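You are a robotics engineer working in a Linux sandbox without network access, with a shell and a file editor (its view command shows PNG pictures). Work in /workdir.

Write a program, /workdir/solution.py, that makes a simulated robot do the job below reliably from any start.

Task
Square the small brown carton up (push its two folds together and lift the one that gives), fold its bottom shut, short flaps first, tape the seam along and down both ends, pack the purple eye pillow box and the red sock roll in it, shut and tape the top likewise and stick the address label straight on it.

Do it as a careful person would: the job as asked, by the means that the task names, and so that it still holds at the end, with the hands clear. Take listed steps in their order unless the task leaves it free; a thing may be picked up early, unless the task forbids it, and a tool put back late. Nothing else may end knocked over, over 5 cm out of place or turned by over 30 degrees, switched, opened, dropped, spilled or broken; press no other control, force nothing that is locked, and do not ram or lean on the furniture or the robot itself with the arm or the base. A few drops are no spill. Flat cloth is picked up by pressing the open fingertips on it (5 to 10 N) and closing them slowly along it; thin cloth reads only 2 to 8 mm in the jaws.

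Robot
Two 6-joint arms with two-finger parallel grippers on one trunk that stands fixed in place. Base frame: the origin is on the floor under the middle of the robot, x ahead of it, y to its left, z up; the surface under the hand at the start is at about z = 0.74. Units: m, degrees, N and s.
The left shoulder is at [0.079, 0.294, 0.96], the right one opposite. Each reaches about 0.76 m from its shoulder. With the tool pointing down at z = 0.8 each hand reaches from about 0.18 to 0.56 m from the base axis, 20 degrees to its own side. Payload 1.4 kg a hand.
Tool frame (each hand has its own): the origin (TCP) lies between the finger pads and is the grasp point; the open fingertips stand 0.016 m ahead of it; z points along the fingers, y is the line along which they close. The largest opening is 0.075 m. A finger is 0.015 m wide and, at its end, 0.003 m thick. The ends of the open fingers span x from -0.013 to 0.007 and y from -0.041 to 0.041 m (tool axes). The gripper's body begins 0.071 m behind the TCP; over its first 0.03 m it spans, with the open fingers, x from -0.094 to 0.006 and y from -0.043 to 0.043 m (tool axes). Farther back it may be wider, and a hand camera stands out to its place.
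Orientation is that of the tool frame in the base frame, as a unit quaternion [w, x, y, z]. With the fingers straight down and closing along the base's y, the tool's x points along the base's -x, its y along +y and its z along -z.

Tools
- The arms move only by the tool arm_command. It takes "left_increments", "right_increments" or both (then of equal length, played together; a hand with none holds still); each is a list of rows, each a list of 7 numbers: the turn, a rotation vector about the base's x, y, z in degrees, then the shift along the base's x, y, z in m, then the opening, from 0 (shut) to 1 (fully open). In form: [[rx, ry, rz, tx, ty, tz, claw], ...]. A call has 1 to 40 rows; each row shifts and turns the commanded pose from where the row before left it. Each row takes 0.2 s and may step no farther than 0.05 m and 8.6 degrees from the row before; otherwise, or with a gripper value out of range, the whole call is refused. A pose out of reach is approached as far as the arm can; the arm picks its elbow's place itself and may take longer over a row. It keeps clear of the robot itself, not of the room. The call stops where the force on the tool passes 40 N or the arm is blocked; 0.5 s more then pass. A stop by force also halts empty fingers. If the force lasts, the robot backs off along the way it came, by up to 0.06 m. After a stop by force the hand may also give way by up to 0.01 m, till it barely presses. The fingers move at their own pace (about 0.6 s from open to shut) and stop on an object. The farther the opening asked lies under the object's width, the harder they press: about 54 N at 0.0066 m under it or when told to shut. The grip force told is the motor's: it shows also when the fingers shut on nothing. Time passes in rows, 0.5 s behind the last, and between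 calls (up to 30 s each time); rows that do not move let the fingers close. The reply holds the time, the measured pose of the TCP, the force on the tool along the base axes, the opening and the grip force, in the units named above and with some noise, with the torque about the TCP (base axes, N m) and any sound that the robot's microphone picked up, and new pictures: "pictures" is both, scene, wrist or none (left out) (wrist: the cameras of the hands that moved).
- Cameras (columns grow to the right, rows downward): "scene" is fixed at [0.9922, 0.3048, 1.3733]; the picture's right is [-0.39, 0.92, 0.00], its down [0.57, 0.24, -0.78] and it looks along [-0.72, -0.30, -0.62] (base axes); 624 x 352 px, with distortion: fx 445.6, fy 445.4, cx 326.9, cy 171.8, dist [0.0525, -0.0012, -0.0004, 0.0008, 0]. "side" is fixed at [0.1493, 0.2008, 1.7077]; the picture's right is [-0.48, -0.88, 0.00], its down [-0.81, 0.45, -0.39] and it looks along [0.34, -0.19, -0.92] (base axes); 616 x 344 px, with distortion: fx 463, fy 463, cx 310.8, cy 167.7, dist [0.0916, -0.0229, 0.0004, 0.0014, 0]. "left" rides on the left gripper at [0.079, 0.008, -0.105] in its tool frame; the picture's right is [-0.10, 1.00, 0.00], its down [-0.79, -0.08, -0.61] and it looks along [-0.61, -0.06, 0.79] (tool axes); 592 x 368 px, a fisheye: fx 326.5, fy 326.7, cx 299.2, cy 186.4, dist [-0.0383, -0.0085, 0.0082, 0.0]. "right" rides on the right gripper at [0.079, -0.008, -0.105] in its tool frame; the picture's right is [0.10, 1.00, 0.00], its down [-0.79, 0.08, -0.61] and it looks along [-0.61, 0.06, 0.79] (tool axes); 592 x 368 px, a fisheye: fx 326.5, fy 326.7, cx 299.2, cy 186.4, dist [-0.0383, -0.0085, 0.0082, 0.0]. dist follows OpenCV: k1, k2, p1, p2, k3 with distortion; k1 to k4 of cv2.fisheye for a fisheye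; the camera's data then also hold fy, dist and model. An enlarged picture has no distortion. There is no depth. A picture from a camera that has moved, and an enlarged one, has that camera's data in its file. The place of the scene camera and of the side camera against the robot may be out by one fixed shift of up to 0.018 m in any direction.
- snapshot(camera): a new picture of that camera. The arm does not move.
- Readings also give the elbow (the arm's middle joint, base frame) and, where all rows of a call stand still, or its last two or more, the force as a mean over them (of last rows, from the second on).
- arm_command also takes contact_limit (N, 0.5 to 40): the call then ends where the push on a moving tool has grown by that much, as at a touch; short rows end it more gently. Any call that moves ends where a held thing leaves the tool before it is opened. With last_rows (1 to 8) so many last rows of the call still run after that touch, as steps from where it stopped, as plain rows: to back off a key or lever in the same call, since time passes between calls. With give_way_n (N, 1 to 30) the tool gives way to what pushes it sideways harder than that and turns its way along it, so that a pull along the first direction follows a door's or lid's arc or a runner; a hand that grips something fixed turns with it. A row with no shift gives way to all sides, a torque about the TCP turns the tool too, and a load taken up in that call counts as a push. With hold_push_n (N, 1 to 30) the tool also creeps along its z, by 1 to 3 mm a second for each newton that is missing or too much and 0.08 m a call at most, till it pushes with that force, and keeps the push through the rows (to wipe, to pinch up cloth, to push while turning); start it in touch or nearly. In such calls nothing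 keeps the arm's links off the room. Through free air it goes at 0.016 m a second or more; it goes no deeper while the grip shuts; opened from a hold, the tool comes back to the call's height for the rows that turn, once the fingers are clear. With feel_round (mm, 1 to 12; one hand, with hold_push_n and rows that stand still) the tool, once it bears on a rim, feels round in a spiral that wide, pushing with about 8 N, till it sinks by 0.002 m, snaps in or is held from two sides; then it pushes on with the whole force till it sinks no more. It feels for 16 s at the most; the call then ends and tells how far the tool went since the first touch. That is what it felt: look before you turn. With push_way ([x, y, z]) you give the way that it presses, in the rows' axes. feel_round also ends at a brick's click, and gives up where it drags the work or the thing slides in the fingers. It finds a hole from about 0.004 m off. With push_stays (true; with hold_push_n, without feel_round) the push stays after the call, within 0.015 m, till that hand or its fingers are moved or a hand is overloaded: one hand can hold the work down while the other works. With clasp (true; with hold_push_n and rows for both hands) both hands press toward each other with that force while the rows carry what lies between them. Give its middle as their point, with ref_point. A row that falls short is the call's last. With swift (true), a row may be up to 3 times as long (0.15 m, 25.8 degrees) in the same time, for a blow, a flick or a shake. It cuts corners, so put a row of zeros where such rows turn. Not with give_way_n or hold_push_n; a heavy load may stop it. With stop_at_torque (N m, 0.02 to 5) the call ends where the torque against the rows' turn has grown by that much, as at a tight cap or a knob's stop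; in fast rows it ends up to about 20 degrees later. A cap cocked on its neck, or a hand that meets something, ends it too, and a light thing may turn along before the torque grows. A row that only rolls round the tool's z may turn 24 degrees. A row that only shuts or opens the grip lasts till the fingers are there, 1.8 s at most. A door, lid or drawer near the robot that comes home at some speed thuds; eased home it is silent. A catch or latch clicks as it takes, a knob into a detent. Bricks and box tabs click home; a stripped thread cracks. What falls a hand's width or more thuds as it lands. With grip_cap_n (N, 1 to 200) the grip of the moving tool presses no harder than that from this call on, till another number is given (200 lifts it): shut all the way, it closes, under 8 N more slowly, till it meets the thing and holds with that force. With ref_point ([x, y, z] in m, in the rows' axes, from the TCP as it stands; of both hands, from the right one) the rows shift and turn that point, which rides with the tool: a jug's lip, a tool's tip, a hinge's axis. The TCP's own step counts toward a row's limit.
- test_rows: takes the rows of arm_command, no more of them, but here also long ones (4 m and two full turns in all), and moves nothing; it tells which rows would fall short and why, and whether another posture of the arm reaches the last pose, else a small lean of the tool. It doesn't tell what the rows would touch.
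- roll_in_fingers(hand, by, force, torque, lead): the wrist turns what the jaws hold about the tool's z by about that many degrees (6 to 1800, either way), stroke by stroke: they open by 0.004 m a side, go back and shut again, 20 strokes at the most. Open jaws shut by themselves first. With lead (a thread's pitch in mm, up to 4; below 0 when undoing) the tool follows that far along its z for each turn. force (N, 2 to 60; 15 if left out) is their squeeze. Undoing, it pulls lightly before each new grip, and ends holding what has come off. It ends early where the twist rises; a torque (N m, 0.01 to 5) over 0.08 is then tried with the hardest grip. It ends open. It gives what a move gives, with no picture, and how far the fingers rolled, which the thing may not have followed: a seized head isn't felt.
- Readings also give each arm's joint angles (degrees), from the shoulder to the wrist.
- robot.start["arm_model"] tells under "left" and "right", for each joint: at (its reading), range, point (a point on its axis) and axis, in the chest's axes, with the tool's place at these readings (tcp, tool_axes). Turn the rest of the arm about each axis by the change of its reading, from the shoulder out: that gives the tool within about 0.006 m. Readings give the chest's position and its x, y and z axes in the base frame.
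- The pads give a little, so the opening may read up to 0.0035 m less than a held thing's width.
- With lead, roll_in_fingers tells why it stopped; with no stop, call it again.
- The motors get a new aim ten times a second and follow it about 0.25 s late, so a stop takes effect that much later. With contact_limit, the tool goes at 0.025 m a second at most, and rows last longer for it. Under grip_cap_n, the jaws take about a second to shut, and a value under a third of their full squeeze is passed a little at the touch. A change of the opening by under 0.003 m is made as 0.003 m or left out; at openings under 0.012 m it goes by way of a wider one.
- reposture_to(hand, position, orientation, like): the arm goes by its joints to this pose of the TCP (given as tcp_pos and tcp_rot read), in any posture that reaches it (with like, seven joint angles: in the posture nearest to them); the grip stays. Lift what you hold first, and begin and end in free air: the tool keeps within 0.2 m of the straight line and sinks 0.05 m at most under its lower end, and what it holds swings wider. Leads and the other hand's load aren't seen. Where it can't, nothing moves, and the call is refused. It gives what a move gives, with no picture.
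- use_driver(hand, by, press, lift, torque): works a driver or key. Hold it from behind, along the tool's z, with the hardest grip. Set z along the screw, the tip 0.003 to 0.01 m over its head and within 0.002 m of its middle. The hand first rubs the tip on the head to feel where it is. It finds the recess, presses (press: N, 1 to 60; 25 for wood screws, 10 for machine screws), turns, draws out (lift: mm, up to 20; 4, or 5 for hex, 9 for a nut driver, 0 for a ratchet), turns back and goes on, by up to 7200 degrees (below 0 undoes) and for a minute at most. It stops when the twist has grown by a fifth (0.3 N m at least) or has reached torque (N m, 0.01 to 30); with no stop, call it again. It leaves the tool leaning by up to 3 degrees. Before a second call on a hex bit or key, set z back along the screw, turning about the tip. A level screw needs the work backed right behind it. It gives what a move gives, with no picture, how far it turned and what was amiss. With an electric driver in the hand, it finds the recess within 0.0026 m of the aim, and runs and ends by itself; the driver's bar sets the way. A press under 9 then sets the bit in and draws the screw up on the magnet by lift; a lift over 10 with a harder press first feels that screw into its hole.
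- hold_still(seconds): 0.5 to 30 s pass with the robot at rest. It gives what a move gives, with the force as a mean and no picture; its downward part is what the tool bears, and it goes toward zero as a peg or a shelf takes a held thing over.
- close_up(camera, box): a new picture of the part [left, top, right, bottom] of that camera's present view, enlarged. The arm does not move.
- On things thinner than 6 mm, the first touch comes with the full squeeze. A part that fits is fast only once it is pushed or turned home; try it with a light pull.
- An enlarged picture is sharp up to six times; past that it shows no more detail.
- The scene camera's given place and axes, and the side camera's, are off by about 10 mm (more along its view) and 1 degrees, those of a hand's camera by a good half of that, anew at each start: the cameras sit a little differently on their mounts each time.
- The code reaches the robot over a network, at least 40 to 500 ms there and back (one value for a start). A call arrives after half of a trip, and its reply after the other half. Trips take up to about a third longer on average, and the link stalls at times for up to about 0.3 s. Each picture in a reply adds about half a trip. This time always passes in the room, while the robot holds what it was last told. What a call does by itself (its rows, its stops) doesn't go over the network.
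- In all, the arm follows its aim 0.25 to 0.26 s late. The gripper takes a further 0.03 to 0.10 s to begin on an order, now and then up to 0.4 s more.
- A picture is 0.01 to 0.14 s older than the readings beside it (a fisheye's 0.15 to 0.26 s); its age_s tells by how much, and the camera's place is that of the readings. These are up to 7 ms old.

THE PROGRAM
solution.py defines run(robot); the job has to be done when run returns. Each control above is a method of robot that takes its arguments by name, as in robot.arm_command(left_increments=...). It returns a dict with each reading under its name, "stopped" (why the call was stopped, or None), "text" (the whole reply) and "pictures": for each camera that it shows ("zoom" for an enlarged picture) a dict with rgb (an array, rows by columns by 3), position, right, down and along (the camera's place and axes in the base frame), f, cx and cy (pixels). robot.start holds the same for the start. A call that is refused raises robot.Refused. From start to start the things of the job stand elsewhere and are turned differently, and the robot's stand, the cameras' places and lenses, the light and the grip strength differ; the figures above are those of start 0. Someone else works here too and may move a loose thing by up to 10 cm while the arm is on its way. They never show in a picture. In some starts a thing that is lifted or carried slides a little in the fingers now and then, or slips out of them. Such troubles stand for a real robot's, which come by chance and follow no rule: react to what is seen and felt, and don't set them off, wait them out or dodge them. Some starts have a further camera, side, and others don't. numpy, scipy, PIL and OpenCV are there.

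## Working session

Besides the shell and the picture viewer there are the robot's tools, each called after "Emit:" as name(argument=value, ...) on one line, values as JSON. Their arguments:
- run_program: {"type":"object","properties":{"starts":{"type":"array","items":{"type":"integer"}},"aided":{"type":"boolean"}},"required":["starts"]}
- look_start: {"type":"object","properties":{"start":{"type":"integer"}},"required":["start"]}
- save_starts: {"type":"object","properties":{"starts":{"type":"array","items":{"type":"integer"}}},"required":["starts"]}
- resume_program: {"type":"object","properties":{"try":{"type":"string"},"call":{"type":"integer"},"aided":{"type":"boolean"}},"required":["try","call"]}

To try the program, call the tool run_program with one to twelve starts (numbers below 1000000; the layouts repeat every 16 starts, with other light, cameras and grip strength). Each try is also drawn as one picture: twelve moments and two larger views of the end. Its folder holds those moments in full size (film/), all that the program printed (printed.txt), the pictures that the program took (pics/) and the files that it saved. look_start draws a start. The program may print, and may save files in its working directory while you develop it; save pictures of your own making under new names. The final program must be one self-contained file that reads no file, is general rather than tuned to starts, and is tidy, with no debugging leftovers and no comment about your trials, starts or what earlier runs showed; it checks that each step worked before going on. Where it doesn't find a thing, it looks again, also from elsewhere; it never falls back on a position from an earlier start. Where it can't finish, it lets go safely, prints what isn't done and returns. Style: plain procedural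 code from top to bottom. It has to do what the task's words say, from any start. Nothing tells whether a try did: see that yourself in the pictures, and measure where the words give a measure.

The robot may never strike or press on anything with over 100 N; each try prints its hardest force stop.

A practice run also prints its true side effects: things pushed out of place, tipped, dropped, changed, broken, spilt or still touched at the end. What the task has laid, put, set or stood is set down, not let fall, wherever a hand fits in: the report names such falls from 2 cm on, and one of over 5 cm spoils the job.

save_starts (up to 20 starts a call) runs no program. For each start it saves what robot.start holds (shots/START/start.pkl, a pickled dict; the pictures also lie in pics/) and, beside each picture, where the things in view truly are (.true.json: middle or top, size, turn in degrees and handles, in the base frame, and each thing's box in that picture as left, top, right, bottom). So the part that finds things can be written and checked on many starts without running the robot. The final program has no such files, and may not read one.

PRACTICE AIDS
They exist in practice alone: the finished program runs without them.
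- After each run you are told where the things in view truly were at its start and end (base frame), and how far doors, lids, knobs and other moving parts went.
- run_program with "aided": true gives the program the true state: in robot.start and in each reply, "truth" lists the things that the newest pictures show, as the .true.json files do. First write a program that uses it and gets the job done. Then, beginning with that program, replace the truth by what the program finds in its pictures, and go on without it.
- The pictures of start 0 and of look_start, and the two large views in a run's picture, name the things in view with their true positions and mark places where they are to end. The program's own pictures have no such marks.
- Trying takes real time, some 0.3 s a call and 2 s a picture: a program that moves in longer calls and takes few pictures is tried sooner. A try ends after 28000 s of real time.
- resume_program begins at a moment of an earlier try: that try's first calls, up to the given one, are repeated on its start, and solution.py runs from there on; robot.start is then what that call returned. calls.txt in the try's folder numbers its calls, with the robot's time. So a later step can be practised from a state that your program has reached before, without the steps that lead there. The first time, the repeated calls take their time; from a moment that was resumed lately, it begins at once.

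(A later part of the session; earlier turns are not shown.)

```bash
cd /workdir; cat dev/e_cal.py
```

```text
# ---------------------------------------------------------------- pictures, and what the arms truly do

USUAL = np.r_[0, 0.8, 0, 0, 0, 0, 0, -1, np.zeros(10)]
SPREAD = np.r_[1.5, 1.5, 1.5, 3.5, 2, 2, 0.5, 0.4, 0.5, 10, 6, 6, 0.5, 0.5, 0.5, 5, 5, 15]
FINGERTIPS = np.array([(0.0054, -0.0397, 0.0142), (0.0054, 0.0397, 0.0142)])


def mount(hand, errors):
    """The hand camera's pose in the tool frame."""
    s = SIGN[hand]
    u, _, v = np.linalg.svd([[-0.0975 * s, -0.7868, -0.6094], [0.9952, -0.0773 * s, -0.0593 * s], [0, -0.6122, 0.7907]])
    return pose(u @ v, (0.079, 0.0078 * s, -0.105)) @ pose(rot(np.radians(errors[12:15])), errors[15:] / 1000)


def box_corners(slab):
    return apply(slab[0], np.array([(x, y, z) for x in (-1, 1) for y in (-1, 1) for z in (-1, 1)]) * slab[1])


def make_view(hand, pic, widths, other):
    """A hand camera's picture with its true pose, how much each pixel looks like card, and what the arms hide."""
    rgb = pic["rgb"]
    q = joints_for(hand, camera_pose(pic) @ inv(mount(hand, np.zeros(18))))[0]
    T = true_links(hand, q)[-1]
    C = T @ mount(hand, S["errors"][hand])
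    smooth = cv2.GaussianBlur(rgb, (0, 0), 1)
    view = dict(hand=hand, pic=pic, q=q, T=T, C=C, tint=tint(smooth), tone=np.log(rgb.astype(np.float32) + 25))
    parts = [apply(T, p) for p in gripper_parts(widths[hand])[:5]]
    parts += [apply(other[6], p) for p in gripper_parts(widths[OTHER[hand]])]
    parts += [box_corners((other[3] @ pose(np.eye(3), (0.04, 0, 0.02)), vec(0.075, 0.04, 0.06))),
              box_corners((other[2] @ pose(np.eye(3), (0.12, 0, 0.05)), vec(0.16, 0.04, 0.045)))]
    view["arms"] = hull_mask(pic, C, parts)
    view["hidden"] = grow(view["arms"], 20).astype(np.float32)
    if hand in S["brown"]:
        rate_card(view)
    return view


def rate_card(view):
    off = (view["tint"] - S["brown"][view["hand"]]) / (0.085, 0.13)
    view["like"] = np.exp(-0.5 * (off ** 2).sum(2)).astype(np.float32)
    grey = (view["like"] < 0.1) & (off[..., 0] > -5.5) & (off[..., 0] < 0) & (view["pic"]["rgb"].max(2) < 125)
    slack = 8 if S["errors"][view["hand"]][15:].any() else 22
    view["hidden"] = grow(grow(view["arms"], slack) & grey | (cv2.erode(view["arms"], np.ones((2 * slack, 2 * slack))) > 0), 3).astype(np.float32)


def look(hand):
    pic = S["robot"].snapshot(camera=hand)["pictures"][hand]
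    other = true_links(OTHER[hand], read_joints(S["reply"], OTHER[hand]))
    return make_view(hand, pic, {h: S["reply"][h + "_grip_width"] for h in SIGN}, other)


def level_map(view, image, z, cell=0.004):
    """The picture laid on a level plane, on a grid that starts at (0.1, -0.8); and where it shows anything."""
    x, y = np.meshgrid(np.arange(0.1, 0.9, cell), np.arange(-0.8, 0.8, cell), indexing="ij")
    points = np.stack([x, y, np.full_like(x, z)], -1)
    at = project(view["pic"], view["C"], points)
    shown = (at > 1).all(2) & (at < np.array(image.shape[1::-1]) - 2).all(2) & (sample(view["hidden"], at) < 0.5)
    return sample(image.astype(np.float32), at), shown


def best_rectangle(score, size, yaws, rim=0.03, cell=0.004):
    """Middle and turn of the rectangle that has the most score within and the least round it."""
    n = int((math.hypot(*size) / 2 + rim) / cell) + 1
    x, y = np.meshgrid(*[np.arange(-n, n + 1) * cell] * 2, indexing="ij")
    best = (-np.inf,)
    for yaw in yaws:
        c, s = math.cos(math.radians(yaw)), math.sin(math.radians(yaw))
        out = np.maximum(np.abs(c * x + s * y) - size[0] / 2, np.abs(c * y - s * x) - size[1] / 2)
        kernel = ((out < 0) * 2.0 - (out < rim)) / (out < 0).sum()
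        total = cv2.filter2D(score.astype(np.float32), -1, kernel.astype(np.float32), borderType=cv2.BORDER_CONSTANT)
        i, j = np.unravel_index(total.argmax(), total.shape)
        best = max(best, (total[i, j], 0.1 + i * cell, -0.8 + j * cell, yaw))
    return best


def flat_pose(x, y, yaw):
    """The frame of the flat carton whose outline has its middle at x, y."""
    R = turn(EZ, yaw) @ np.column_stack([EY, EZ, EX])
    return pose(R, vec(x, y, TABLE + BOARD + WIDTH / 2) + R[:, 0] * WIDTH / 2)


def green_of(view):
    t = view["tint"]
    return (t[..., 0] < S["brown"].get(view["hand"], (0.3,))[0] - 0.55) & (t[..., 1] < 0.05) & (view["pic"]["rgb"][..., 1] > 35)


def find_flat_carton(views):
    """Learns the card's colour from what lies on the green mat, and finds the flat carton roughly."""
    total, count = 0, 0
    for view in views:
        green, shown = level_map(view, green_of(view), TABLE)
        green = cv2.morphologyEx(((green > 0.5) & shown).astype(np.uint8), cv2.MORPH_OPEN, np.ones((2, 2)))
        green[:25], green[160:], green[:, :110], green[:, 300:] = 0, 0, 0, 0
        if green.sum() < 300:
            continue
        within = cv2.fillConvexPoly(np.zeros_like(green), cv2.convexHull(cv2.findNonZero(green)), 1) > 0
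        colour = level_map(view, view["tint"], TABLE)[0][within & shown & ~grow(green, 3)]
        S["brown"][view["hand"]] = np.median(colour[colour[:, 0] - colour[:, 1] > np.median(colour[:, 0] - colour[:, 1]) - 0.05], 0)
        rate_card(view)
        like, shown = level_map(view, view["like"] * (view["like"] > 0.4), TABLE + 0.01)
        total = total + np.where(grow(within, 16), like - 0.3, -0.1) * shown
        count = count + shown
    if len(S["brown"]) < 2:
        return None
    found = best_rectangle(total / np.maximum(count, 1), (HEIGHT + 2 * FLAP, LENGTH + WIDTH), range(-45, 46, 3))
    return found[1:] if found[0] > 0.25 else None


def find_mat(views):
    """The middle of the green mat that the work is done on."""
    total, count = 0, 0
    for view in views:
        green, shown = level_map(view, green_of(view), TABLE)
        shown &= level_map(view, view["like"], TABLE)[0] < 0.3
        total, count = total + (green - 0.4) * shown, count + shown
    return vec(*best_rectangle(total / np.maximum(count, 1), (0.32, 0.44), [0], 0.02)[1:3])


def see_fingertips(hand, views):
    """The open fingertips' pixels, from the mean of pictures with changing backgrounds."""
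    mean = np.mean([v["pic"]["rgb"][..., :2].mean(2) for v in views], 0).astype(np.float32)
    tips = []
    for u, v in project(views[0]["pic"], mount(hand, np.zeros(18)), FINGERTIPS).astype(int):
        window = mean[v - 55:v + 65, u - 55:u + 55]
        limit = (np.percentile(window[-25:], 15) + np.median(window[:55])) / 2
        dark = (cv2.resize(window, None, fx=4, fy=4, interpolation=cv2.INTER_CUBIC) < limit).astype(np.uint8)
        _, labels, boxes, _ = cv2.connectedComponentsWithStats(cv2.morphologyEx(dark, cv2.MORPH_OPEN, np.ones((5, 5))))
        k = np.bincount(labels[-1][labels[-1] > 0]).argmax()
        top = boxes[k, 1]
        tips.append((u - 55.5 + (np.flatnonzero(labels[top + 6] == k).mean() + 0.5) / 4, v - 55.5 + top / 4))
    return np.array(tips)


def camera_on(view, slabs, reaches):
    """Where the camera must be for the slabs to lie on the picture, and how firmly that is known."""
    def camera(x):
        return view["C"] @ pose(rot(x[:3]), x[3:])
    x, share = fit_edges([view], lambda x: (slabs, [camera(x)]), np.zeros(6), [0.06] * 3 + [0.015] * 3, reaches)
    C = camera(x)
    edges = find_edges(view, C, slabs, 3)
    if share < 0.5:
        return None
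    edges = {k: v[(edges["weight"] > 0) & (np.abs(edges["offset"]) < 1.5)] for k, v in edges.items()}
    r = edge_misses(view, C, slabs, edges)
    J = np.column_stack([(edge_misses(view, C @ pose(rot(d[:3]), d[3:]), slabs, edges) - r) / 1e-5 for d in np.eye(6) * 1e-5])
    doubt = np.linalg.inv(J.T @ J / 8 + np.eye(6)) + np.diag([0.002] * 3 + [0.0007] * 3) ** 2
    return C, np.linalg.cholesky(np.linalg.inv(doubt)).T


def solve_errors(views, tips, place, doubt=(0.03, 0.03, 5)):
    """Fits both arms' errors and the flat carton's place to the cameras' poses against the carton."""
    views = [v for v in views if v.get("against")]

    def misses(x):
        errors = {"left": USUAL + x[:18] * SPREAD, "right": USUAL + x[18:36] * SPREAD}
        carton = flat_pose(*(place + x[36:] * doubt))
        out = [x]
        for v in views:
            e = errors[v["hand"]]
            E = inv(carton @ v["against"][0]) @ true_links(v["hand"], v["q"], e)[-1] @ mount(v["hand"], e)
            r = v["against"][1] @ np.r_[unrot(E[:3, :3]), E[:3, 3]]
            out.append(r / (1 + r @ r / 30) ** 0.25)
        for h, (pic, pixels) in tips.items():
            out.append((project(pic, mount(h, errors[h]), FINGERTIPS) - pixels).ravel() / 0.7)
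        return np.concatenate(out)
    x = least_squares(misses, np.zeros(39), ftol=1e-4).x
    S["errors"] = {"left": USUAL + x[:18] * SPREAD, "right": USUAL + x[18:36] * SPREAD}
    S["goal"] = {h: true_links(h, joints_for(h, S["told"][h])[0] - S["lead"][h] - STICK * S["drag"][h])[-1] for h in SIGN}
    return place + x[36:] * doubt


def viewpoints(hand, target, count, chance):
    """Tool poses in widely differing postures whose camera has the target in the upper middle of its picture."""
    found = []
    while len(found) < 60:
        q = chance.uniform((-15, -25, 35, 0, 35, -105), (70, 65, 150, 82, 145, 105))
        T = links(hand, q)[-1]
        d = apply(inv(T @ mount(hand, np.zeros(18))), target)
        far = np.linalg.norm(d)
        if (0.29 < far < 0.42 and abs(d[0]) < 0.2 * far and -0.33 * far < d[1] < -0.12 * far and d[2] > 0
                and T[2, 3] > 0.88 and SIGN[hand] * T[1, 3] > -0.12 and clearance(hand, q) > 0.04):
            found.append(q)
    chosen = [joints(hand, S["goal"][hand])[0]]
    for _ in range(count):
        chosen.append(max(found, key=lambda q: min(np.linalg.norm((q - c) * (1, 1, 1, 1, 1, 0.4)) for c in chosen)))
    order = [chosen.pop(0)]
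    while chosen:
        order.append(chosen.pop(int(np.argmin([np.abs((q - order[-1]) * (1, 1, 1, 1, 1, 0.6)).max() for q in chosen]))))
    return order[1:]


def rest_pose(hand):
    return links(hand, vec(-25, -25, 125, 55, 90, 0))[-1]


def calibrate(given=None):
    """Looks at the flat carton from many postures to learn each arm's errors; returns the carton's place."""
    S["things"]["leaflet"] = [(pose(turn(EY, 18), (0.66, 0.02, 0.87)), vec(0.04, 0.35, 0.15))]
    S["things"]["clutter"] = [(pose(np.eye(3), (0.5, 0, TABLE)), vec(0.3, 0.8, 0.08))]
    views = []
    for hand, q in (("left", (25, -20, 110, 70, 95, 25)), ("right", (25, -20, 110, 70, 95, 25))):
        travel(hand, links(hand, vec(*q))[-1], 1.0)
    views = [look(hand) for hand in SIGN]
    place = find_flat_carton(views)
    if place is None:
        raise Trouble("the flat carton is not to be seen")
    place, doubt = np.array(place), (0.03, 0.03, 5)
    if given is not None:
        place, doubt = np.array(given), (0.0003, 0.0003, 0.3)
    chance, tips = np.random.default_rng(1), {}

    def measure(view, reaches):
        carton = flat_pose(*place)
        view["C"] = true_links(view["hand"], view["q"])[-1] @ mount(view["hand"], S["errors"][view["hand"]])
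        seen = camera_on(view, carton_slabs(carton, 2, [0] * 8), reaches)
        view["against"] = seen and (inv(carton) @ seen[0], seen[1])

    for view in views:
        measure(view, (48, 36, 24, 16, 10, 6, 4, 3))
    for hand in SIGN:
        travel(OTHER[hand], rest_pose(OTHER[hand]))
        for k, q in enumerate(viewpoints(hand, vec(*place[:2], TABLE), 7, chance)):
            if k in (0, 2, 4):
                place = solve_errors(views, tips, place, doubt)
            travel(hand, true_links(hand, q)[-1])
            views.append(look(hand))
            measure(views[-1], (40, 28, 16, 10, 6, 4, 3))
        own = [v for v in views if v["hand"] == hand]
        tips[hand] = own[0]["pic"], see_fingertips(hand, own)
    place = solve_errors(views, tips, place, doubt)
    for view in views:
        measure(view, (10, 6, 4, 3))
    place = solve_errors(views, tips, place, doubt)
    S["views"] = views
    for view in views:
        view["C"] = true_links(view["hand"], view["q"])[-1] @ mount(view["hand"], S["errors"][view["hand"]])
    S["mat"] = find_mat(views)
    note_carton(flat_pose(*place), 2, np.zeros(8))
    if min(sum(bool(v["against"]) for v in views if v["hand"] == h) for h in SIGN) < 5:
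        raise Trouble("the hands' cameras do not show the carton well enough")
    return place
```

```bash
cd /workdir; cat dev/f_carton.py
```

```text
# ---------------------------------------------------------------- handling the carton

def note_carton(T=None, skew=None, flaps=None):
    carton = S.setdefault("carton", {})
    carton.update({k: v for k, v in dict(T=T, skew=skew, flaps=flaps).items() if v is not None})
    S["things"]["carton"] = carton_slabs(carton["T"], carton["skew"], carton["flaps"])


def tip(hand):
    return apply(tool(hand), TIP)


def ease(hand, poses, skip=("carton", "table", "arm")):
    """How comfortably an arm follows these poses: below 0 it cannot, 1 is ample."""
    found = [joints(hand, T) for T in poses]
    margin = min(m for _, m in found)
    jump = max([np.abs(a[0] - b[0]).max() for a, b in zip(found, found[1:])], default=0)
    if margin < 4 or jump > 70:
        return min(margin - 4, 70 - jump) / 20 - 1
    return min((margin - 4) / 20, (min(clearance(hand, q, skip) for q, _ in found) - 0.005) / 0.02, 1) + margin / 1000


def square_up():
    """Pushes the flat carton's folds together, lifts the one that gives, and bends the walls well past square."""
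    T = S["carton"]["T"]
    across, ahead = T[:3, 0], T[:3, 2]
    fold = apply(T, (LENGTH / 2, 0, 0)) * (1, 1, 0) + TABLE * EZ - 0.005 * ahead

    def arc(angle, radius, rise=0.0):
        angle = math.radians(angle)
        return fold - across * (LENGTH + radius * math.cos(angle)) + EZ * (0.002 + radius * math.sin(angle) + rise)

    spots = {"left": fold + 0.012 * across + 0.012 * EZ, "right": fold - (LENGTH + WIDTH + 0.016) * across + 0.014 * EZ}
    R = {}
    for hand, lean in (("left", -0.7), ("right", 1.0)):
        options = [aim(across * lean - EZ + ahead * forward, -ahead) for forward in (0, 0.15, 0.3, 0.45, 0.6, 0.8)]
        points = [spots[hand] - 0.03 * EZ] + [arc(a, 0.138) for a in (45, 90, 135) if hand == "right"]
        R[hand] = max(options, key=lambda R: min(18, min(joints(hand, at_tip(R, p))[1] for p in points)))
        travel(hand, at_tip(R[hand], spots[hand] + 0.08 * EZ), 0.0 if hand == "left" else 0.09)

    def go(left, right, **options):
        for hand, (push, rise) in (("left", left), ("right", right)):
            spots[hand] = spots[hand] - SIGN[hand] * push * across + rise * EZ
        move({hand: at_tip(R[hand], spots[hand]) for hand in SIGN}, **options)

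    go((0, 0), (0, 0))
    settle({hand: at_tip(R[hand], spots[hand]) for hand in SIGN})
    go((0, -0.025), (0, -0.02), step=0.005)
    go((0.02, 0), (0.035, 0), step=0.005)
    go((0.01, 0), (0.01, 0.05), step=0.005)
    upright = dict(R)
    R = {hand: turn(ahead, -5 * SIGN[hand]) @ R[hand] for hand in SIGN}
    go((0.025, 0), (0.03, 0.012), step=0.005, wait=3)
    R = upright
    fold = fold + across * ((tip("left") - fold) @ across - 0.004)
    left = at_tip(R["left"], fold - 0.011 * across - 0.013 * EZ)
    rising = [(30, 0.115, 0.03), (45, 0.13, 0.02), (60, 0.135, 0.01), (75, 0.135), (90, 0.135), (100, 0.135)]
    move({"left": left, "right": [at_tip(R["right"], arc(*a)) for a in rising]}, step=0.008)
    move({"left": [shifted(left, 0.02 * across + 0.04 * EZ), shifted(left, 0.08 * across + 0.17 * EZ)]})
    move({"right": [at_tip(R["right"], arc(a, 0.138)) for a in range(105, 136, 6)]}, step=0.01, wait=36)
    move({"right": [at_tip(R["right"], arc(a, 0.152, 0.008)) for a in range(125, 60, -10)]}, step=0.012)
    move({"right": shifted(S["goal"]["right"], -0.05 * across + 0.03 * EZ)})
    note_carton(shifted(T, across * ((fold - apply(T, (LENGTH / 2, 0, 0))) @ across)), 80)


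def flap_grip(k, side, slant, roll):
    """The tool's pose, in the carton's frame, with the open flap k between the jaws."""
    z = turn(EY, slant) @ -EZ
    return carton_slabs(np.eye(4), 90, np.zeros(8))[4 + k][0] @ pose(aim(z, roll * np.cross(EY, z)), (side, 0, 0.008))


def heading(R):
    """How far the carton's length is turned from across the robot."""
    return math.degrees(math.atan2(-R[0, 0] * np.sign(R[1, 0]), abs(R[1, 0])))


def carton_corners(T):
    return np.vstack([box_corners(slab) for slab in carton_slabs(T, 90, S["carton"]["flaps"])])


def tilted(T, degrees):
    """The resting carton tipped over its far edge, or, below 0, over its near one."""
    ahead = turn(EZ, heading(T)) @ EX
    edge = T[:3, 3] * (1, 1, 0) + TABLE * EZ + ahead * np.sign(degrees) * ((carton_corners(T) - T[:3, 3]) @ ahead * np.sign(degrees)).max()
    return pose(np.eye(3), edge) @ pose(turn(np.cross(EZ, ahead), degrees), (0, 0, 0)) @ pose(np.eye(3), -edge) @ T


def through_air(A, B, rise=0.035):
    """The carton's poses from A to B, lifted clear of the table in between."""
    n = max(2, math.ceil(gap(A, B)[1] / 15))
    way = []
    for t in np.linspace(0, 1, n + 1):
        level = between(turn_about(A, -heading(A)), turn_about(B, -heading(B)), t)
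        T = turn_about(level, heading(A) + t * (heading(B) - heading(A)))
        way.append(shifted(resting(T[:3, :3], *T[:2, 3]), rise * EZ))
    return [A] + way + [B]


def turn_about(T, yaw):
    return pose(turn(EZ, yaw) @ T[:3, :3], T[:3, 3])


def plan_stand_up(ends):
    """The hand and its poses that best stand the lying carton up by its upper flap, at one of the ends."""
    A, things, claws = S["carton"]["T"], dict(S["things"]), dict(S["claw"])
    k = 4 * int(A[0, 2] < 0) + 2 * int(A[2, 1] > 0)
    S["things"]["carton"] = [slab for n, slab in enumerate(things["carton"]) if n != 4 + k]
    S["claw"].update(left=1.0, right=1.0)
    square = turn(EY, 90) @ turn_about(A, -heading(A))[:3, :3].round()
    best = (-1, None, None, None, None, None)
    for pitch in (18, 26, 34):
        arc = [tilted(A, a) for a in np.linspace(0.01, pitch, 4)]
        ways = []
        for (yaw, x, y), worth in ends:
            B = resting(turn(EZ, yaw) @ square, x, y)
            way = through_air(arc[-1], B)
            if min(carton_room(T) for T in arc[2:] + way + [B]) > 0.01:
                ways.append((way, B, worth))
        for hand, slant, roll, side in itertools.product(SIGN, range(-60, 61, 15), (1, -1), (-0.035, 0, 0.035)):
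            K = flap_grip(k, side, slant, roll)
            held, rim = arc[-1] @ K, apply(K, (0, 0, -0.03 / math.cos(math.radians(slant))))
            up = held[:3, 1] * np.sign(held[2, 1])
            hook = [shifted(held, apply(T, rim) - apply(arc[-1], rim) + up * rise) for T, rise in zip(arc, (0.015, 0.03, 0.03, 0.03))]
            hook = [backed(hook[0], 0.075)] + hook
            start = ease(hand, hook[:2], ("arm",)) - pitch / 300
            for way, B, worth in ways:
                if start + worth > best[0] and joints(hand, B @ K)[1] > 6:
                    poses = [T @ K for T in way]
                    rating = min(start, ease(hand, hook[2:] + poses + [backed(B @ K, 0.06)], ("carton", "arm"))) + worth
                    best = max(best, (rating, hand, hook, poses, B, (slant, roll, side, pitch)), key=lambda b: b[0])
    S["things"], S["claw"] = things, claws
    return best


def stand_up(ends):
    rating, hand, hook, poses, B, how = plan_stand_up(ends)
    print("stand up", rating, hand, how, heading(B), B[:3, 3])
    travel(OTHER[hand], rest_pose(OTHER[hand]))
    travel(hand, hook[0], 1.0, exact=True)
    move({hand: hook[1]}, step=0.01)

    move({hand: hook[2:]}, step=0.01)
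    tell("hooked"); say("", hand)
    move({hand: poses[0]}, {hand: 0.0}, step=0.01, wait=2)
    tell("pinched"); say("", hand)
    for T in poses[1:]:
        move({hand: T}, step=0.012)
        pass
    move({}, {hand: 0.6}, wait=2)
    move({hand: backed(poses[-1], 0.07)})
    note_carton(B, 90)


def carton_room(T):
    """How far the carton, at this pose, keeps from the other things."""
    points = np.vstack([box_corners(slab) for slab in carton_slabs(T, 90, S["carton"]["flaps"])])
    return room(np.c_[points, np.zeros(len(points))], [s for name, thing in S["things"].items() if name != "carton" for s in thing])


def resting(R, x, y):
    """The carton's pose on the table at x, y, turned so."""
    corners = np.vstack([box_corners(slab) for slab in carton_slabs(pose(R, (0, 0, 0)), 90, S["carton"]["flaps"])])
    return pose(R, (x, y, TABLE - corners[:, 2].min()))


def swivel(yaw):
    """Turns the standing carton on the spot, with a finger near a corner of each short wall."""
    A = S["carton"]["T"]
    angles = np.linspace(0, yaw - heading(A), math.ceil(abs(yaw - heading(A)) / 10) + 1)
    along = A[:3, 0] * np.sign(A[1, 0])
    across = np.cross(EZ, along) * np.sign(angles[-1])
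    S["claw"].update(left=0.0, right=0.0)
    ways = {}
    for hand, s in SIGN.items():
        spot = s * (along * (LENGTH / 2 + BOARD) + across * 0.052) + EZ * (HEIGHT / 2 - 0.025)
        options = []
        for forward, roll in itertools.product((0, 0.3, 0.6), range(-90, 91, 30)):
            z = -EZ - 0.6 * s * along + forward * np.cross(along, EZ)
            K = at_tip(turn(z, roll) @ aim(z, -s * along), spot)
            clear = shifted(K, 0.015 * s * along)
            way = [pose(turn(EZ, a), A[:3, 3]) @ T for a, T in zip([0, *angles, angles[-1]], [clear] + [K] * len(angles) + [clear])]
            options.append((ease(hand, way, ("carton", "arm")) - forward / 10, way))
        rating, ways[hand] = max(options, key=lambda o: o[0])
        print("swivel", hand, rating)
    for hand, way in ways.items():
        travel(hand, shifted(way[0], 0.04 * EZ), 0.0)
    move({hand: way[0] for hand, way in ways.items()})
    settle({hand: way[0] for hand, way in ways.items()})
    move({hand: way[1:] for hand, way in ways.items()}, step=0.01)
    move({hand: shifted(way[-1], 0.04 * EZ) for hand, way in ways.items()})
    note_carton(turn_about(A, angles[-1]))


def plan_roll(A, back):
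    """The carton's poses as it rolls over its far edge and slides back, and both hands' poses on its short walls."""
    ahead, across = turn(EZ, heading(A)) @ EX, turn(EZ, heading(A)) @ EY
    tilts = np.linspace(0.01, 90, 10)
    way = [shifted(tilted(A, a), -ahead * back * np.interp(a, (0, 40, 70, 90), (0, 0.65, 0.65, 1))) for a in tilts]
    worst, plan = min(carton_room(T) for T in way[3:]) / 0.02, {}
    for hand, s in SIGN.items():
        spot = apply(inv(A), A[:3, 3] + s * across * (LENGTH / 2 + BOARD) - 0.05 * ahead + (HEIGHT / 2 - 0.025) * EZ)
        options = []
        for lean, dip, roll in itertools.product((8, 12, 16, 20, 24), (0, 20, 40, 60), range(-120, 1, 20)):
            side = turn(across, dip) @ ahead
            z = side * math.sin(math.radians(lean)) - s * across * math.cos(math.radians(lean))
            poses = [at_tip(turn(s * -z, a - 45 + roll) @ aim(z, -side), apply(T, spot), vec(0, 0, 0.016)) for a, T in zip(tilts, way)]
            clear = [shifted(T, 0.025 * s * across) for T in (poses[0], poses[-1])]
            rating = ease(hand, [clear[0], *poses[::3], clear[1]], ("carton", "arm"))
            options.append((min(rating, 0.3 + rating / 10) - lean / 60 + 0.3 - abs(roll) / 1500, [clear[0], *poses, clear[1]], (lean, dip, roll, rating)))
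        rating, plan[hand], how = max(options, key=lambda o: o[0])
        worst = min(worst, rating)
        S["how"] = S.get("how", [])[-1:] + [np.round(how, 2).tolist()]
    return worst, way, plan


def roll_over(back):
    """Clasps the standing carton by its short walls and lays it down away from the robot."""
    S["claw"].update(left=0.0, right=0.0)
    rating, way, plan = plan_roll(S["carton"]["T"], back)
    print("roll", rating, S["how"])
    across = turn(EZ, heading(way[0])) @ EY
    for hand, poses in plan.items():
        travel(hand, poses[0], 0.0)
    settle({hand: poses[0] for hand, poses in plan.items()})
    move({hand: poses[1] for hand, poses in plan.items()}, step=0.006)
    for hand, s in SIGN.items():
        push(hand, -6 * s * across)
    move({hand: poses[1] for hand, poses in plan.items()}, wait=2)
    for k in range(2, len(way) + 1):
        move({hand: shifted(poses[k], 0.005 * EZ * (k < len(way))) for hand, poses in plan.items()}, step=0.012)
        rel2("way")
    for hand in SIGN:
        push(hand)
    move({hand: poses[-2:] for hand, poses in plan.items()}, step=0.008)
    note_carton(way[-1])
```

```bash
cd /workdir; cat dev/g_flaps.py dev/h_pack.py dev/x34.py dev/dbg.py dev/off.py; cat b.sh v.sh l.sh
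```

```text
# ---------------------------------------------------------------- folding flaps

def upper_end():
    return int(S["carton"]["T"][2, 2] > 0)


def crease(k):
    """The frame of an upper flap's crease: x along it, y into the carton, z up."""
    F = carton_slabs(S["carton"]["T"], S["carton"]["skew"], np.zeros(8))[4 + k][0]
    inward = F[:3, 1] * np.sign((S["carton"]["T"][:3, 3] - F[:3, 3]) @ F[:3, 1])
    return pose(np.column_stack([np.cross(inward, F[:3, 2]), inward, F[:3, 2]]), apply(F, (0, 0, -FLAP / 2)))


def on_flap(angle, out, along, over):
    """A point over a flap's outer face, in its crease's frame."""
    return turn(EX, -angle) @ vec(along, -BOARD / 2 - over, out)


def flap_pair(short):
    """The upper short or long flaps, by the hand that each is nearer to."""
    pair = sorted((4 * upper_end() + int(short) + n for n in (0, 2)), key=lambda k: crease(k)[1, 3])
    return dict(right=pair[0], left=pair[1])


def scene_with(pair, angle):
    flaps = np.array(S["carton"]["flaps"], float)
    flaps[list(pair.values())] = angle
    return carton_slabs(S["carton"]["T"], S["carton"]["skew"], flaps)


def shell_room(T, claw, slabs):
    """How far the hand, but for its fingers' ends, keeps from the slabs."""
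    shell = hand_balls(0.075 * claw)
    shell = shell[shell[:, 2] < -0.015]
    return room(np.c_[apply(T, shell[:, :3]), shell[:, 3]], slabs)


def best_pair(options, stages):
    """Of each hand's (rating, way), the two ways that are best together and keep the arms apart at these stages."""
    found = {hand: sorted(o, key=lambda f: -f[0])[:40] for hand, o in options.items()}
    balls = {hand: [[arm_balls(hand, joints(hand, way(s)[0])[0]) for s in stages] for _, way in found[hand]] for hand in SIGN}
    best = (-0.3, None)
    for (i, (a, left)), (j, (b, right)) in itertools.product(enumerate(found["left"]), enumerate(found["right"])):
        if min(a, b) + 0.1 * (a + b) > best[0]:
            apart = min((np.linalg.norm(p[:, None, :3] - q[None, :, :3], axis=2) - p[:, None, 3] - q[None, :, 3]).min()
                        for p, q in zip(balls["left"][i], balls["right"][j]))
            best = max(best, (min(a, b, apart / 0.025) + 0.1 * (a + b), dict(left=left, right=right)), key=lambda o: o[0])
    print("pair", round(best[0], 2), [len(o) for o in options.values()], best[1] and [w.__defaults__ for w in best[1].values()])
    if best[1] is None:
        raise Trouble("the hands cannot reach the flaps")
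    return best[1]


def short_ways(hand, k, last):
    """Ways for the open hand to fold a short flap with one finger and then squeeze it towards its wall."""
    C, ways, angles = crease(k), [], (0, 45, 90, max(last, 120))
    others = [slab for n, slab in enumerate(S["things"]["carton"]) if n in (0, 2) or n >= 4 and n % 2 == 0]
    for roll, along, lean, first in itertools.product((1, -1), np.arange(-0.045, 0.046, 0.015), range(-30, 31, 10), (-15, 0, 20, 40)):
        def way(angle, over=0.0, how=(roll, along, lean, first)):
            roll, along, lean, first = how
            p = on_flap(angle, 0.05, along, over + 0.002)
            width = min(0.075, p[1] + 0.003 + over + max(0, 130 - angle) * 0.0008)
            R = turn(EX, first * np.clip(1 - angle / 110, 0, 1)) @ turn(EY, lean) @ aim(-EZ, roll * EX)
            return C @ at_tip(R, p, (0, -roll * (width / 2 + 0.0015), 0.014)), width / 0.075
        if min(joints(hand, way(a)[0])[1] for a in angles[::3]) > 5:
            free = min(shell_room(*way(a), others) for a in angles[2:])
            if free > -0.004:
                rating = min(ease(hand, [way(a)[0] for a in angles], ("carton", "arm")), (free + 0.005) / 0.01)
                ways.append((rating - abs(first) / 300 - abs(lean) / 300, way))
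    return ways


def long_ways(hand, k, pair):
    """Ways for the shut fingers to fold a long flap."""
    C, ways, angles = crease(k), [], (0, 30, 60, 90)
    scenes = [scene_with(pair, a) for a in angles]
    for roll, lean, first in itertools.product(range(0, 360, 30), range(-30, 31, 15), (25, 40, 55)):
        def way(angle, over=0.0, how=(roll, lean, first)):
            roll, lean, first = how
            R = turn(EX, first - angle / 90 * min(first - 20, 20)) @ turn(EY, lean) @ turn(EZ, roll) @ aim(-EZ, EX)
            return C @ at_tip(R, on_flap(angle, 0.048, 0, over + 0.004)), 0.0
        if min(joints(hand, way(a)[0])[1] for a in angles[::3]) > 8:
            free = min(shell_room(*way(a), scene) for a, scene in zip(angles, scenes))
            if free > 0.002:
                ways.append((min(ease(hand, [way(a)[0] for a in angles], ("carton", "arm")), free / 0.012) - abs(lean) / 200, way))
    return ways


def follow(ways, stages, gain=0.9, **options):
    """Leads the hands through stages of their ways, with the aims running ahead by what the soft joints trail."""
    for stage in stages:
        aims = {h: way(*np.atleast_1d(stage)) for h, way in ways.items()}
        mend(ways, gain)
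        move({h: a[0] for h, a in aims.items()}, {h: a[1] for h, a in aims.items()}, step=0.008, **options)
        if S.get('quiet'): continue
        c_=true_carton(); print(stage,c_['T'][:3,3].round(3),round(c_['skew']),c_['flaps'].round(0),[(S['lead'][h].round(0).astype(int).tolist(),((tool(h)[:3,3]-aims[h][0][:3,3])*1000).round(0).astype(int).tolist()) for h in ways])
        if S.get('film'): zoom(S['film'],'scene',c_['T'][:3,3]+(0,0,0.08),0.14); S['film']+=1


def come_to(ways, *stage):
    for hand, way in ways.items():
        travel(hand, *way(*stage))
    settle({hand: way(*stage)[0] for hand, way in ways.items()})


def fold_short(last):
    pair = flap_pair(True)
    S["claw"].update(left=1.0, right=1.0)
    ways = best_pair({h: short_ways(h, k, last) for h, k in pair.items()}, (45, 90, 120))
    come_to(ways, 0, 0.022)
    follow(ways, np.linspace(0, last, round(last / 9)))
    follow(ways, [last], wait=15)
    relax(ways)
    for angle in (min(last, 130), 105, 80):
        move({h: way(angle, 0.004)[0] for h, way in ways.items()}, {h: way(angle, 0.004)[1] for h, way in ways.items()})
    move({h: way(60, 0.02)[0] for h, way in ways.items()})
    return ways


def fold_long():
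    pair = flap_pair(False)
    S["claw"].update(left=0.0, right=0.0)
    ways = best_pair({h: long_ways(h, k, pair) for h, k in pair.items()}, (45, 90))
    come_to(ways, 0, 0.02)
    follow(ways, list(range(0, 91, 9)) + [90])
    return ways


# ---------------------------------------------------------------- packing

def item_grip(size, depth, end, tilt):
    """The tool's pose, in a thing's frame, that holds it near one end with the camera's side raised."""
    z = end * EX * math.sin(math.radians(tilt)) - EZ * math.cos(math.radians(tilt))
    return at_tip(aim(z, end * EX), vec(end * 0.027, 0, size[2] / 2 - depth), vec(0, 0, 0.016))


def pack(hand, name, size, depth, along, tilt=6):
    """Lays a thing crosswise in the carton, where the short flaps swing past it."""
    A, F = S["items"][name], seam()
    options = []
    for end, side in itertools.product((1, -1), (1, -1)):
        K = item_grip(size, depth, end, tilt)
        B = F @ pose(turn(EZ, 90 * side * end), (along, 0.005 * side, size[2] / 2 - HEIGHT + BOARD + 0.008))
        poses = [A @ K, shifted(A @ K, 0.08 * EZ)], [B @ K, shifted(B @ K, 0.19 * EZ)]
        options.append((min(ease(hand, p, ("carton", "table", "arm", name)) for p in poses), K, B))
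    rating, K, B = max(options, key=lambda o: o[0])
    print("pack", name, [round(o[0], 2) for o in options])
    travel(OTHER[hand], rest_pose(OTHER[hand]))
    travel(hand, shifted(A @ K, 0.05 * EZ), 1.0, exact=True)
    move({hand: A @ K}, step=0.01)
    settle({hand: A @ K})
    move({}, {hand: 0.0}, wait=6, grip_cap_n=15)
    say("grip", hand)
    width = S["reply"][hand + "_grip_width"]
    S["things"].pop(name)
    S["load"][hand] = np.array([np.r_[apply(inv(K), (x, 0, 0)), 0.03] for x in (-0.042, -0.014, 0.014, 0.042)])
    move({hand: shifted(A @ K, 0.08 * EZ)})
    say("up", hand)
    travel(hand, shifted(B @ K, 0.19 * EZ), exact=True)
    zoom(name + "0", "scene", F[:3, 3] + 0.08 * EZ, 0.16)
    for rise in (0.15, 0.11, 0.07, 0.035, 0.015, 0.007, 0):
        mend([hand], 0.7)
        move({hand: shifted(B @ K, rise * EZ)}, step=0.01)
        say(rise, hand); tell(""); print(truth(name if name != "sock" else "sock roll"))
    zoom(name + "1", "scene", F[:3, 3] + 0.08 * EZ, 0.16)
    move({}, {hand: (width + 0.012) / 0.075}, wait=3, grip_cap_n=200)
    S["load"][hand] = None
    move({hand: shifted(B @ K, 0.17 * EZ)}, step=0.015)
    tell("out"); print(truth(name if name != "sock" else "sock roll"))
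    zoom(name + "2", "side", F[:3, 3], 0.16)


def seam():
    """The frame of the upper seam: x along it towards the robot's left, z up, origin in its middle."""
    T = S["carton"]["T"]
    along = unit(T[:3, 0] * (1, 1, 0)) * np.sign(T[1, 0])
    middle = np.mean([slab[0][:3, 3] for slab in S["things"]["carton"][:4]], 0)
    return pose(np.column_stack([along, np.cross(EZ, along), EZ]), middle + EZ * (HEIGHT + BOARD) / 2)
def run(robot):
    load_state(robot,'058_start0/state'); cam0('scene'); cam0('side'); see_carton()
    S['items']={n:pose(turn(EZ,t['yaw']+90),t['centre']) for n,t in (('box',truth('pillow box')),('sock',truth('sock roll')))}
    print(truth('pillow box'),truth('sock roll'))
    pack('left','box',(0.125,0.052,0.036),0.016,0.027); see_carton(); S['things'].pop('box',None)
    pack('right','sock',(0.116,0.052,0.04),0.024,-0.033); see_carton(); S['things'].pop('box',None); S['things'].pop('sock',None)
    save_state()


# ---- development helpers
import pickle, time
from PIL import Image
np.set_printoptions(precision=4, suppress=True, linewidth=200)
def shot(name, cam, box=None):
    r = S['robot'].snapshot(camera=cam) if box is None else S['robot'].close_up(camera=cam, box=[int(b) for b in box])
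    p = dict(list(r['pictures'].values())[0])
    Image.fromarray(p['rgb']).save(f'z_{name}.png')
    S['truth'] = r.get('truth')
    pickle.dump(dict(pic=p, reply={k: v for k, v in S['reply'].items() if k != 'pictures'}, truth=r.get('truth')), open(f'z_{name}.pkl', 'wb'))
    return p
def cam0(cam):
    if 'cams' not in S: S['cams'] = {}
    if cam not in S['cams']:
        S['cams'][cam] = S['robot'].start.get('pictures', {}).get(cam) or S['robot'].snapshot(camera=cam)['pictures'][cam]
    return S['cams'][cam]
def zoom(name, cam, centre, half):
    p = cam0(cam); T = camera_pose(p)
    c = project(p, T, np.array(centre, float)); h = half * p['f'] / np.linalg.norm(np.array(centre) - T[:3, 3])
    H, W = p['rgb'].shape[:2]
    return shot(name, cam, [max(0, c[0] - h), max(0, c[1] - h), min(W, c[0] + h), min(H, c[1] + h)])
def truth(name):
    for t in S.get('truth') or []:
        if t['name'].endswith(name): return t
def angles():
    out = []
    for t in S.get('truth') or []:
        n = t['name'].replace('small brown carton', 'C')
        if 'now' in t: out.append(''.join(w[0] for w in n.split()[1:]) + '=%.0f' % t['now'])
        elif n == 'C': out.insert(0, 'C %s yaw %s tilt %s' % (t['centre'], t['yaw'], t['tilt']))
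    return ' '.join(out[:1] + sorted(out[1:]))
def say(tag, *hands):
    r = S['reply']
    for h in hands:
        M, G = tool(h), S['goal'][h]
        print(tag, h[0], 't', r['time'], 'p', M[:3, 3], 'err', ((M[:3, 3] - G[:3, 3]) * 1000).round(1), round(gap(M, G)[1], 1), 'F', r[h + '_wrist_force'], 'w', r[h + '_grip_width'], 'm %.0f' % joints(h, M)[1], (r['stopped'] or '')[:90])
def log(*a):
    with open('log.txt', 'a') as f: f.write(' '.join(str(x) for x in a) + '\n')
print = log if not globals().get('OFFLINE') else print

def true_place():
    S['truth'] = S['robot'].start['truth']
    b = truth('back wall'); c = truth('back top flap')['centre']; a = truth('left wall')['centre']
    d = np.array(a) - b['centre']; yaw = math.degrees(math.atan2(d[1], d[0])) - 90
    m = np.array(b['centre']) + unit(d * (1, 1, 0)) * 0.075
    return vec(m[0], m[1], yaw)
def save_state(name='state'):
    pickle.dump({k: v for k, v in S.items() if k not in ('robot', 'views', 'cams')} | {'reply': {k: v for k, v in S['reply'].items() if k != 'pictures'}}, open(name + '.pkl', 'wb'))
    print('STATE', name, 'time', S['reply']['time'])
def load_state(robot, path):
    S.clear(); S.update(pickle.load(open('/workdir/runs/' + path + '.pkl', 'rb'))); S['robot'] = Spy(robot)
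    if 'left_tcp_pos' in robot.start: S['reply'] = robot.start
    S.setdefault('push', {h: (TIP, np.zeros(3)) for h in SIGN}); S.setdefault('weight', {h: (TIP, np.zeros(3)) for h in SIGN})
    if 'drag' not in S:
        S['drag'] = {}; S['lead'] = {}; S['told'] = {}; take_stock(SIGN)
def draw_fit(v, slabs, C=None, inner=True, name=None):
    C = v['C'] if C is None else C
    im = v['pic']['rgb'].copy(); hid = v['hidden'] > 0; im[hid] = im[hid] // 4 * 3 + np.uint8([0, 0, 50])
    e = find_edges(v, C, slabs, 3, inner)
    if e:
        for f, n, o, w in zip(e['found'], e['normal'], e['offset'], e['weight']):
            u = f - n * o; cv2.circle(im, (int(round(u[0])), int(round(u[1]))), 1, (0, 255, 0) if w > 0 and abs(o) < 1.8 else (255, 0, 0), -1)
    if name: Image.fromarray(im).save(f'z_{name}.png')
    return im
def keep_view(name, hand):
    v = look(hand); Image.fromarray(v['pic']['rgb']).save(f'z_{name}.png')
    pickle.dump(dict(pic=dict(v['pic']), C=v['C'], T=v['T'], q=v['q'], hand=hand), open(f'z_{name}.pkl', 'wb')); return v
def keep_zoom(name, hand, centre, half, aspect=0.65):
    p = cam0(hand); C = tool(hand) @ mount(hand, S['errors'][hand]); c = project(p, C, np.array(centre, float)); h = half * p['f'] / np.linalg.norm(centre - C[:3, 3])
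    box = [int(x) for x in (max(0, c[0] - h), max(0, c[1] - h * aspect), min(591, c[0] + h), min(367, c[1] + h * aspect))]
    z = dict(list(S['robot'].close_up(camera=hand, box=box)['pictures'].values())[0]); Image.fromarray(z['rgb']).save(f'z_{name}.png')
    N = tool(hand) ; told = read_pose(S['reply'], hand) @ mount(hand, np.zeros(18))
    pickle.dump(dict(pic=z, C=C @ inv(told) @ camera_pose(z), T=N, hand=hand), open(f'z_{name}.pkl', 'wb'))
ROLLER_=vec(0.141,-0.0495,0)
NAMES=['front','left','back','right']
def true_carton(tr=None, quiet=True):
    """(T, skew, flaps) from the truth of the scene and side cameras."""
    if tr is None:
        tr = []
        for cam in ('scene', 'side'):
            try: tr += S['robot'].snapshot(camera=cam).get('truth') or []
            except Exception: pass
        S['truth'] = list({t['name']: t for t in tr}.values())
    d = {t['name'].replace('small brown carton ', ''): t for t in tr}
    old = S.get('carton') or dict(T=np.eye(4), skew=90, flaps=np.zeros(8))
    skew = d['left wall']['now'] if 'left wall' in d else 180 - d['back wall']['now'] if 'back wall' in d else old['skew']
    flaps = np.array(old['flaps'], float); A, B = [], []
    names = [f'{n} {e} flap' for e in ('bottom', 'top') for n in NAMES]
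    for k, n in enumerate(names):
        if n in d: flaps[k] = d[n]['now']
    sl = carton_slabs(np.eye(4), skew, flaps)
    for k, n in enumerate(names):
        if n in d:
            T, h = sl[4 + k]; A += [apply(T, (0, 0, -h[2])), T[:3, 3]]; B += [d[n]['pivot'], d[n]['centre']]
    for k, n in ((0, 'small brown carton'), (1, 'left wall'), (2, 'back wall'), (3, 'right wall')):
        if n in d: A.append(sl[k][0][:3, 3]); B.append(d[n]['centre'])
    A, B = np.array(A), np.array(B); u, _, v = np.linalg.svd((B - B.mean(0)).T @ (A - A.mean(0)))
    R = u @ np.diag([1, 1, np.linalg.det(u @ v)]) @ v; T = pose(R, B.mean(0) - R @ A.mean(0))
    if not quiet: print('fit', np.abs(apply(T, A) - B).max().round(4), len(A))
    return dict(T=T, skew=skew, flaps=flaps)
def tell(tag):
    c = true_carton(); T = c['T']
    print(tag, 't', S['reply']['time'], 'at', T[:3, 3].round(3), 'x', T[:3, 0].round(2), 'z', T[:3, 2].round(2), 'skew', round(c['skew'], 1), c['flaps'].round(0)); return c
def true_things():
    for t in S['truth']:
        for key, name in (('tape gun', 'gun'), ('sock roll', 'sock'), ('pillow box', 'box'), ('feeder', 'feeder')):
            if t['name'].endswith(key):
                S['things'][name] = [(pose(turn(EZ, t['yaw']), t['centre']), np.array(t['size']) / 2)]
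        if t['name'].endswith('address label') and t['centre'][2] < 0.82:
            S['things']['label'] = [(pose(turn(EZ, t['yaw']), t['centre']), vec(0.038, 0.057, 0.002))]
        if t['name'].endswith('leaflet'):
            S['things']['leaflet'] = [(pose(turn(EZ, t['yaw'] + 90) @ turn(EY, 20), vec(*t['centre']) + (-0.035, 0, 0)), vec(0.012, 0.21, 0.145))]
class Spy:
    def __init__(s, robot): s.r = robot; s.start = robot.start; s.Refused = getattr(robot, 'Refused', None); s.n = 0
    def __getattr__(s, k):
        f = getattr(s.r, k)
        def g(**a):
            out = f(**a); s.n += 1
            odd = [l for l in out['text'].split('\n') if l.strip() and not l.startswith(('time:', 'left_', 'right_', 'chest ', 'left joints', 'right joints', 'stops so far'))]
            if odd and k not in ('snapshot', 'close_up'): print('  !', s.n, out.get('time'), ' | '.join(odd)[:300])
            return out
        return g
def rel(tag):
    c=tell(tag); T=c['T']
    for h in SIGN:
        M=inv(T)@tool(h); w=S['reply'][h+'_grip_width']/2
        print('    ',h[0],(apply(M,[(0.007,-w,0.015),(0.007,w,0.015)])*1000).round(0).astype(int).tolist(),'err',((tool(h)[:3,3]-S['goal'][h][:3,3])*1000).round(0),round(gap(tool(h),S['goal'][h])[1],1),'F',S['reply'][h+'_wrist_force'])
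def see_carton():
    note_carton(**tell('see')); true_things()
def rel2(tag):
    c=true_carton(); T=c['T']; s=f"{tag} z {T[2,3]:.3f} pitch {math.degrees(math.asin(-T[2,2])):.0f} yaw {math.degrees(math.asin(-T[0,0])):.0f} roll {math.degrees(math.asin(T[2,0])):.0f} sk {c['skew']:.0f}"
    for h in SIGN:
        M=inv(T)@tool(h); w=S['reply'][h+'_grip_width']/2
        s+=f" {h[0]} {(apply(M,[(0.007,-w,0.015),(0.007,w,0.015)])*1000).round(0).astype(int).ravel()} ln{math.degrees(math.acos(abs(M[0,2]))):.0f} e{((tool(h)[:3,3]-S['goal'][h][:3,3])*1000).round(0).astype(int)} F{np.round(S['reply'][h+'_wrist_force']).astype(int)}"
    print(s); return T
def dev_leaflet(): S['things']['leaflet']=[(pose(turn(EY,20),(S['mat'][0]+0.245,S['mat'][1],0.87)),vec(0.012,0.3,0.145))]; S['things'].pop('clutter',None)
import glob,pickle,sys,os,json
OFFLINE=True
for _f in sorted(glob.glob('/workdir/dev/[a-h]_*.py'))+['/workdir/dev/dbg.py']: exec(compile(open(_f).read(),_f,'exec'))
def load(f): return pickle.load(open(f,'rb'))
def sheet(ims,cols,out='/tmp/a.png',scale=1):
    ims=[cv2.resize(i,None,fx=scale,fy=scale) if scale!=1 else i for i in ims]
    h=max(i.shape[0] for i in ims); w=max(i.shape[1] for i in ims)
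    M=np.zeros((h*((len(ims)+cols-1)//cols),w*cols,3),np.uint8)
    for k,i in enumerate(ims):
        if i.ndim==2: i=np.dstack([i]*3)
        M[(k//cols)*h:(k//cols)*h+i.shape[0],(k%cols)*w:(k%cols)*w+i.shape[1]]=i
    cv2.imwrite(out,M[...,::-1])
#!/bin/bash
# b.sh xNN : build solution.py from parts + experiment
cd /workdir/dev; cat [a-h]_*.py dbg.py $1.py > ../solution.py; python3 -m py_compile ../solution.py
#!/bin/bash
# v.sh [cols] [scale] [glob] [dir]: montage of z_*.png of the newest run, print its log
cd /workdir; d=${4:-$(ls -dt runs/* | head -1)}; echo $d $(date +%H:%M); cat $d/log.txt | cut -c1-230 | tail -${N:-70}; tail -1 $d/calls.txt
python3 mont.py /tmp/a.png ${1:-3} ${2:-1} $(ls -tr $d/z_${3:-*}.png | sort -V)
#!/bin/bash
# l.sh n [lines]: logs of the newest n runs
cd /workdir; for d in $(ls -dt runs/* | head -$1 | sort); do echo "== $d $(tail -1 $d/calls.txt)"; cut -c1-${W:-200} $d/log.txt | grep -E "${G:-.}" | tail -${2:-20}; done
```

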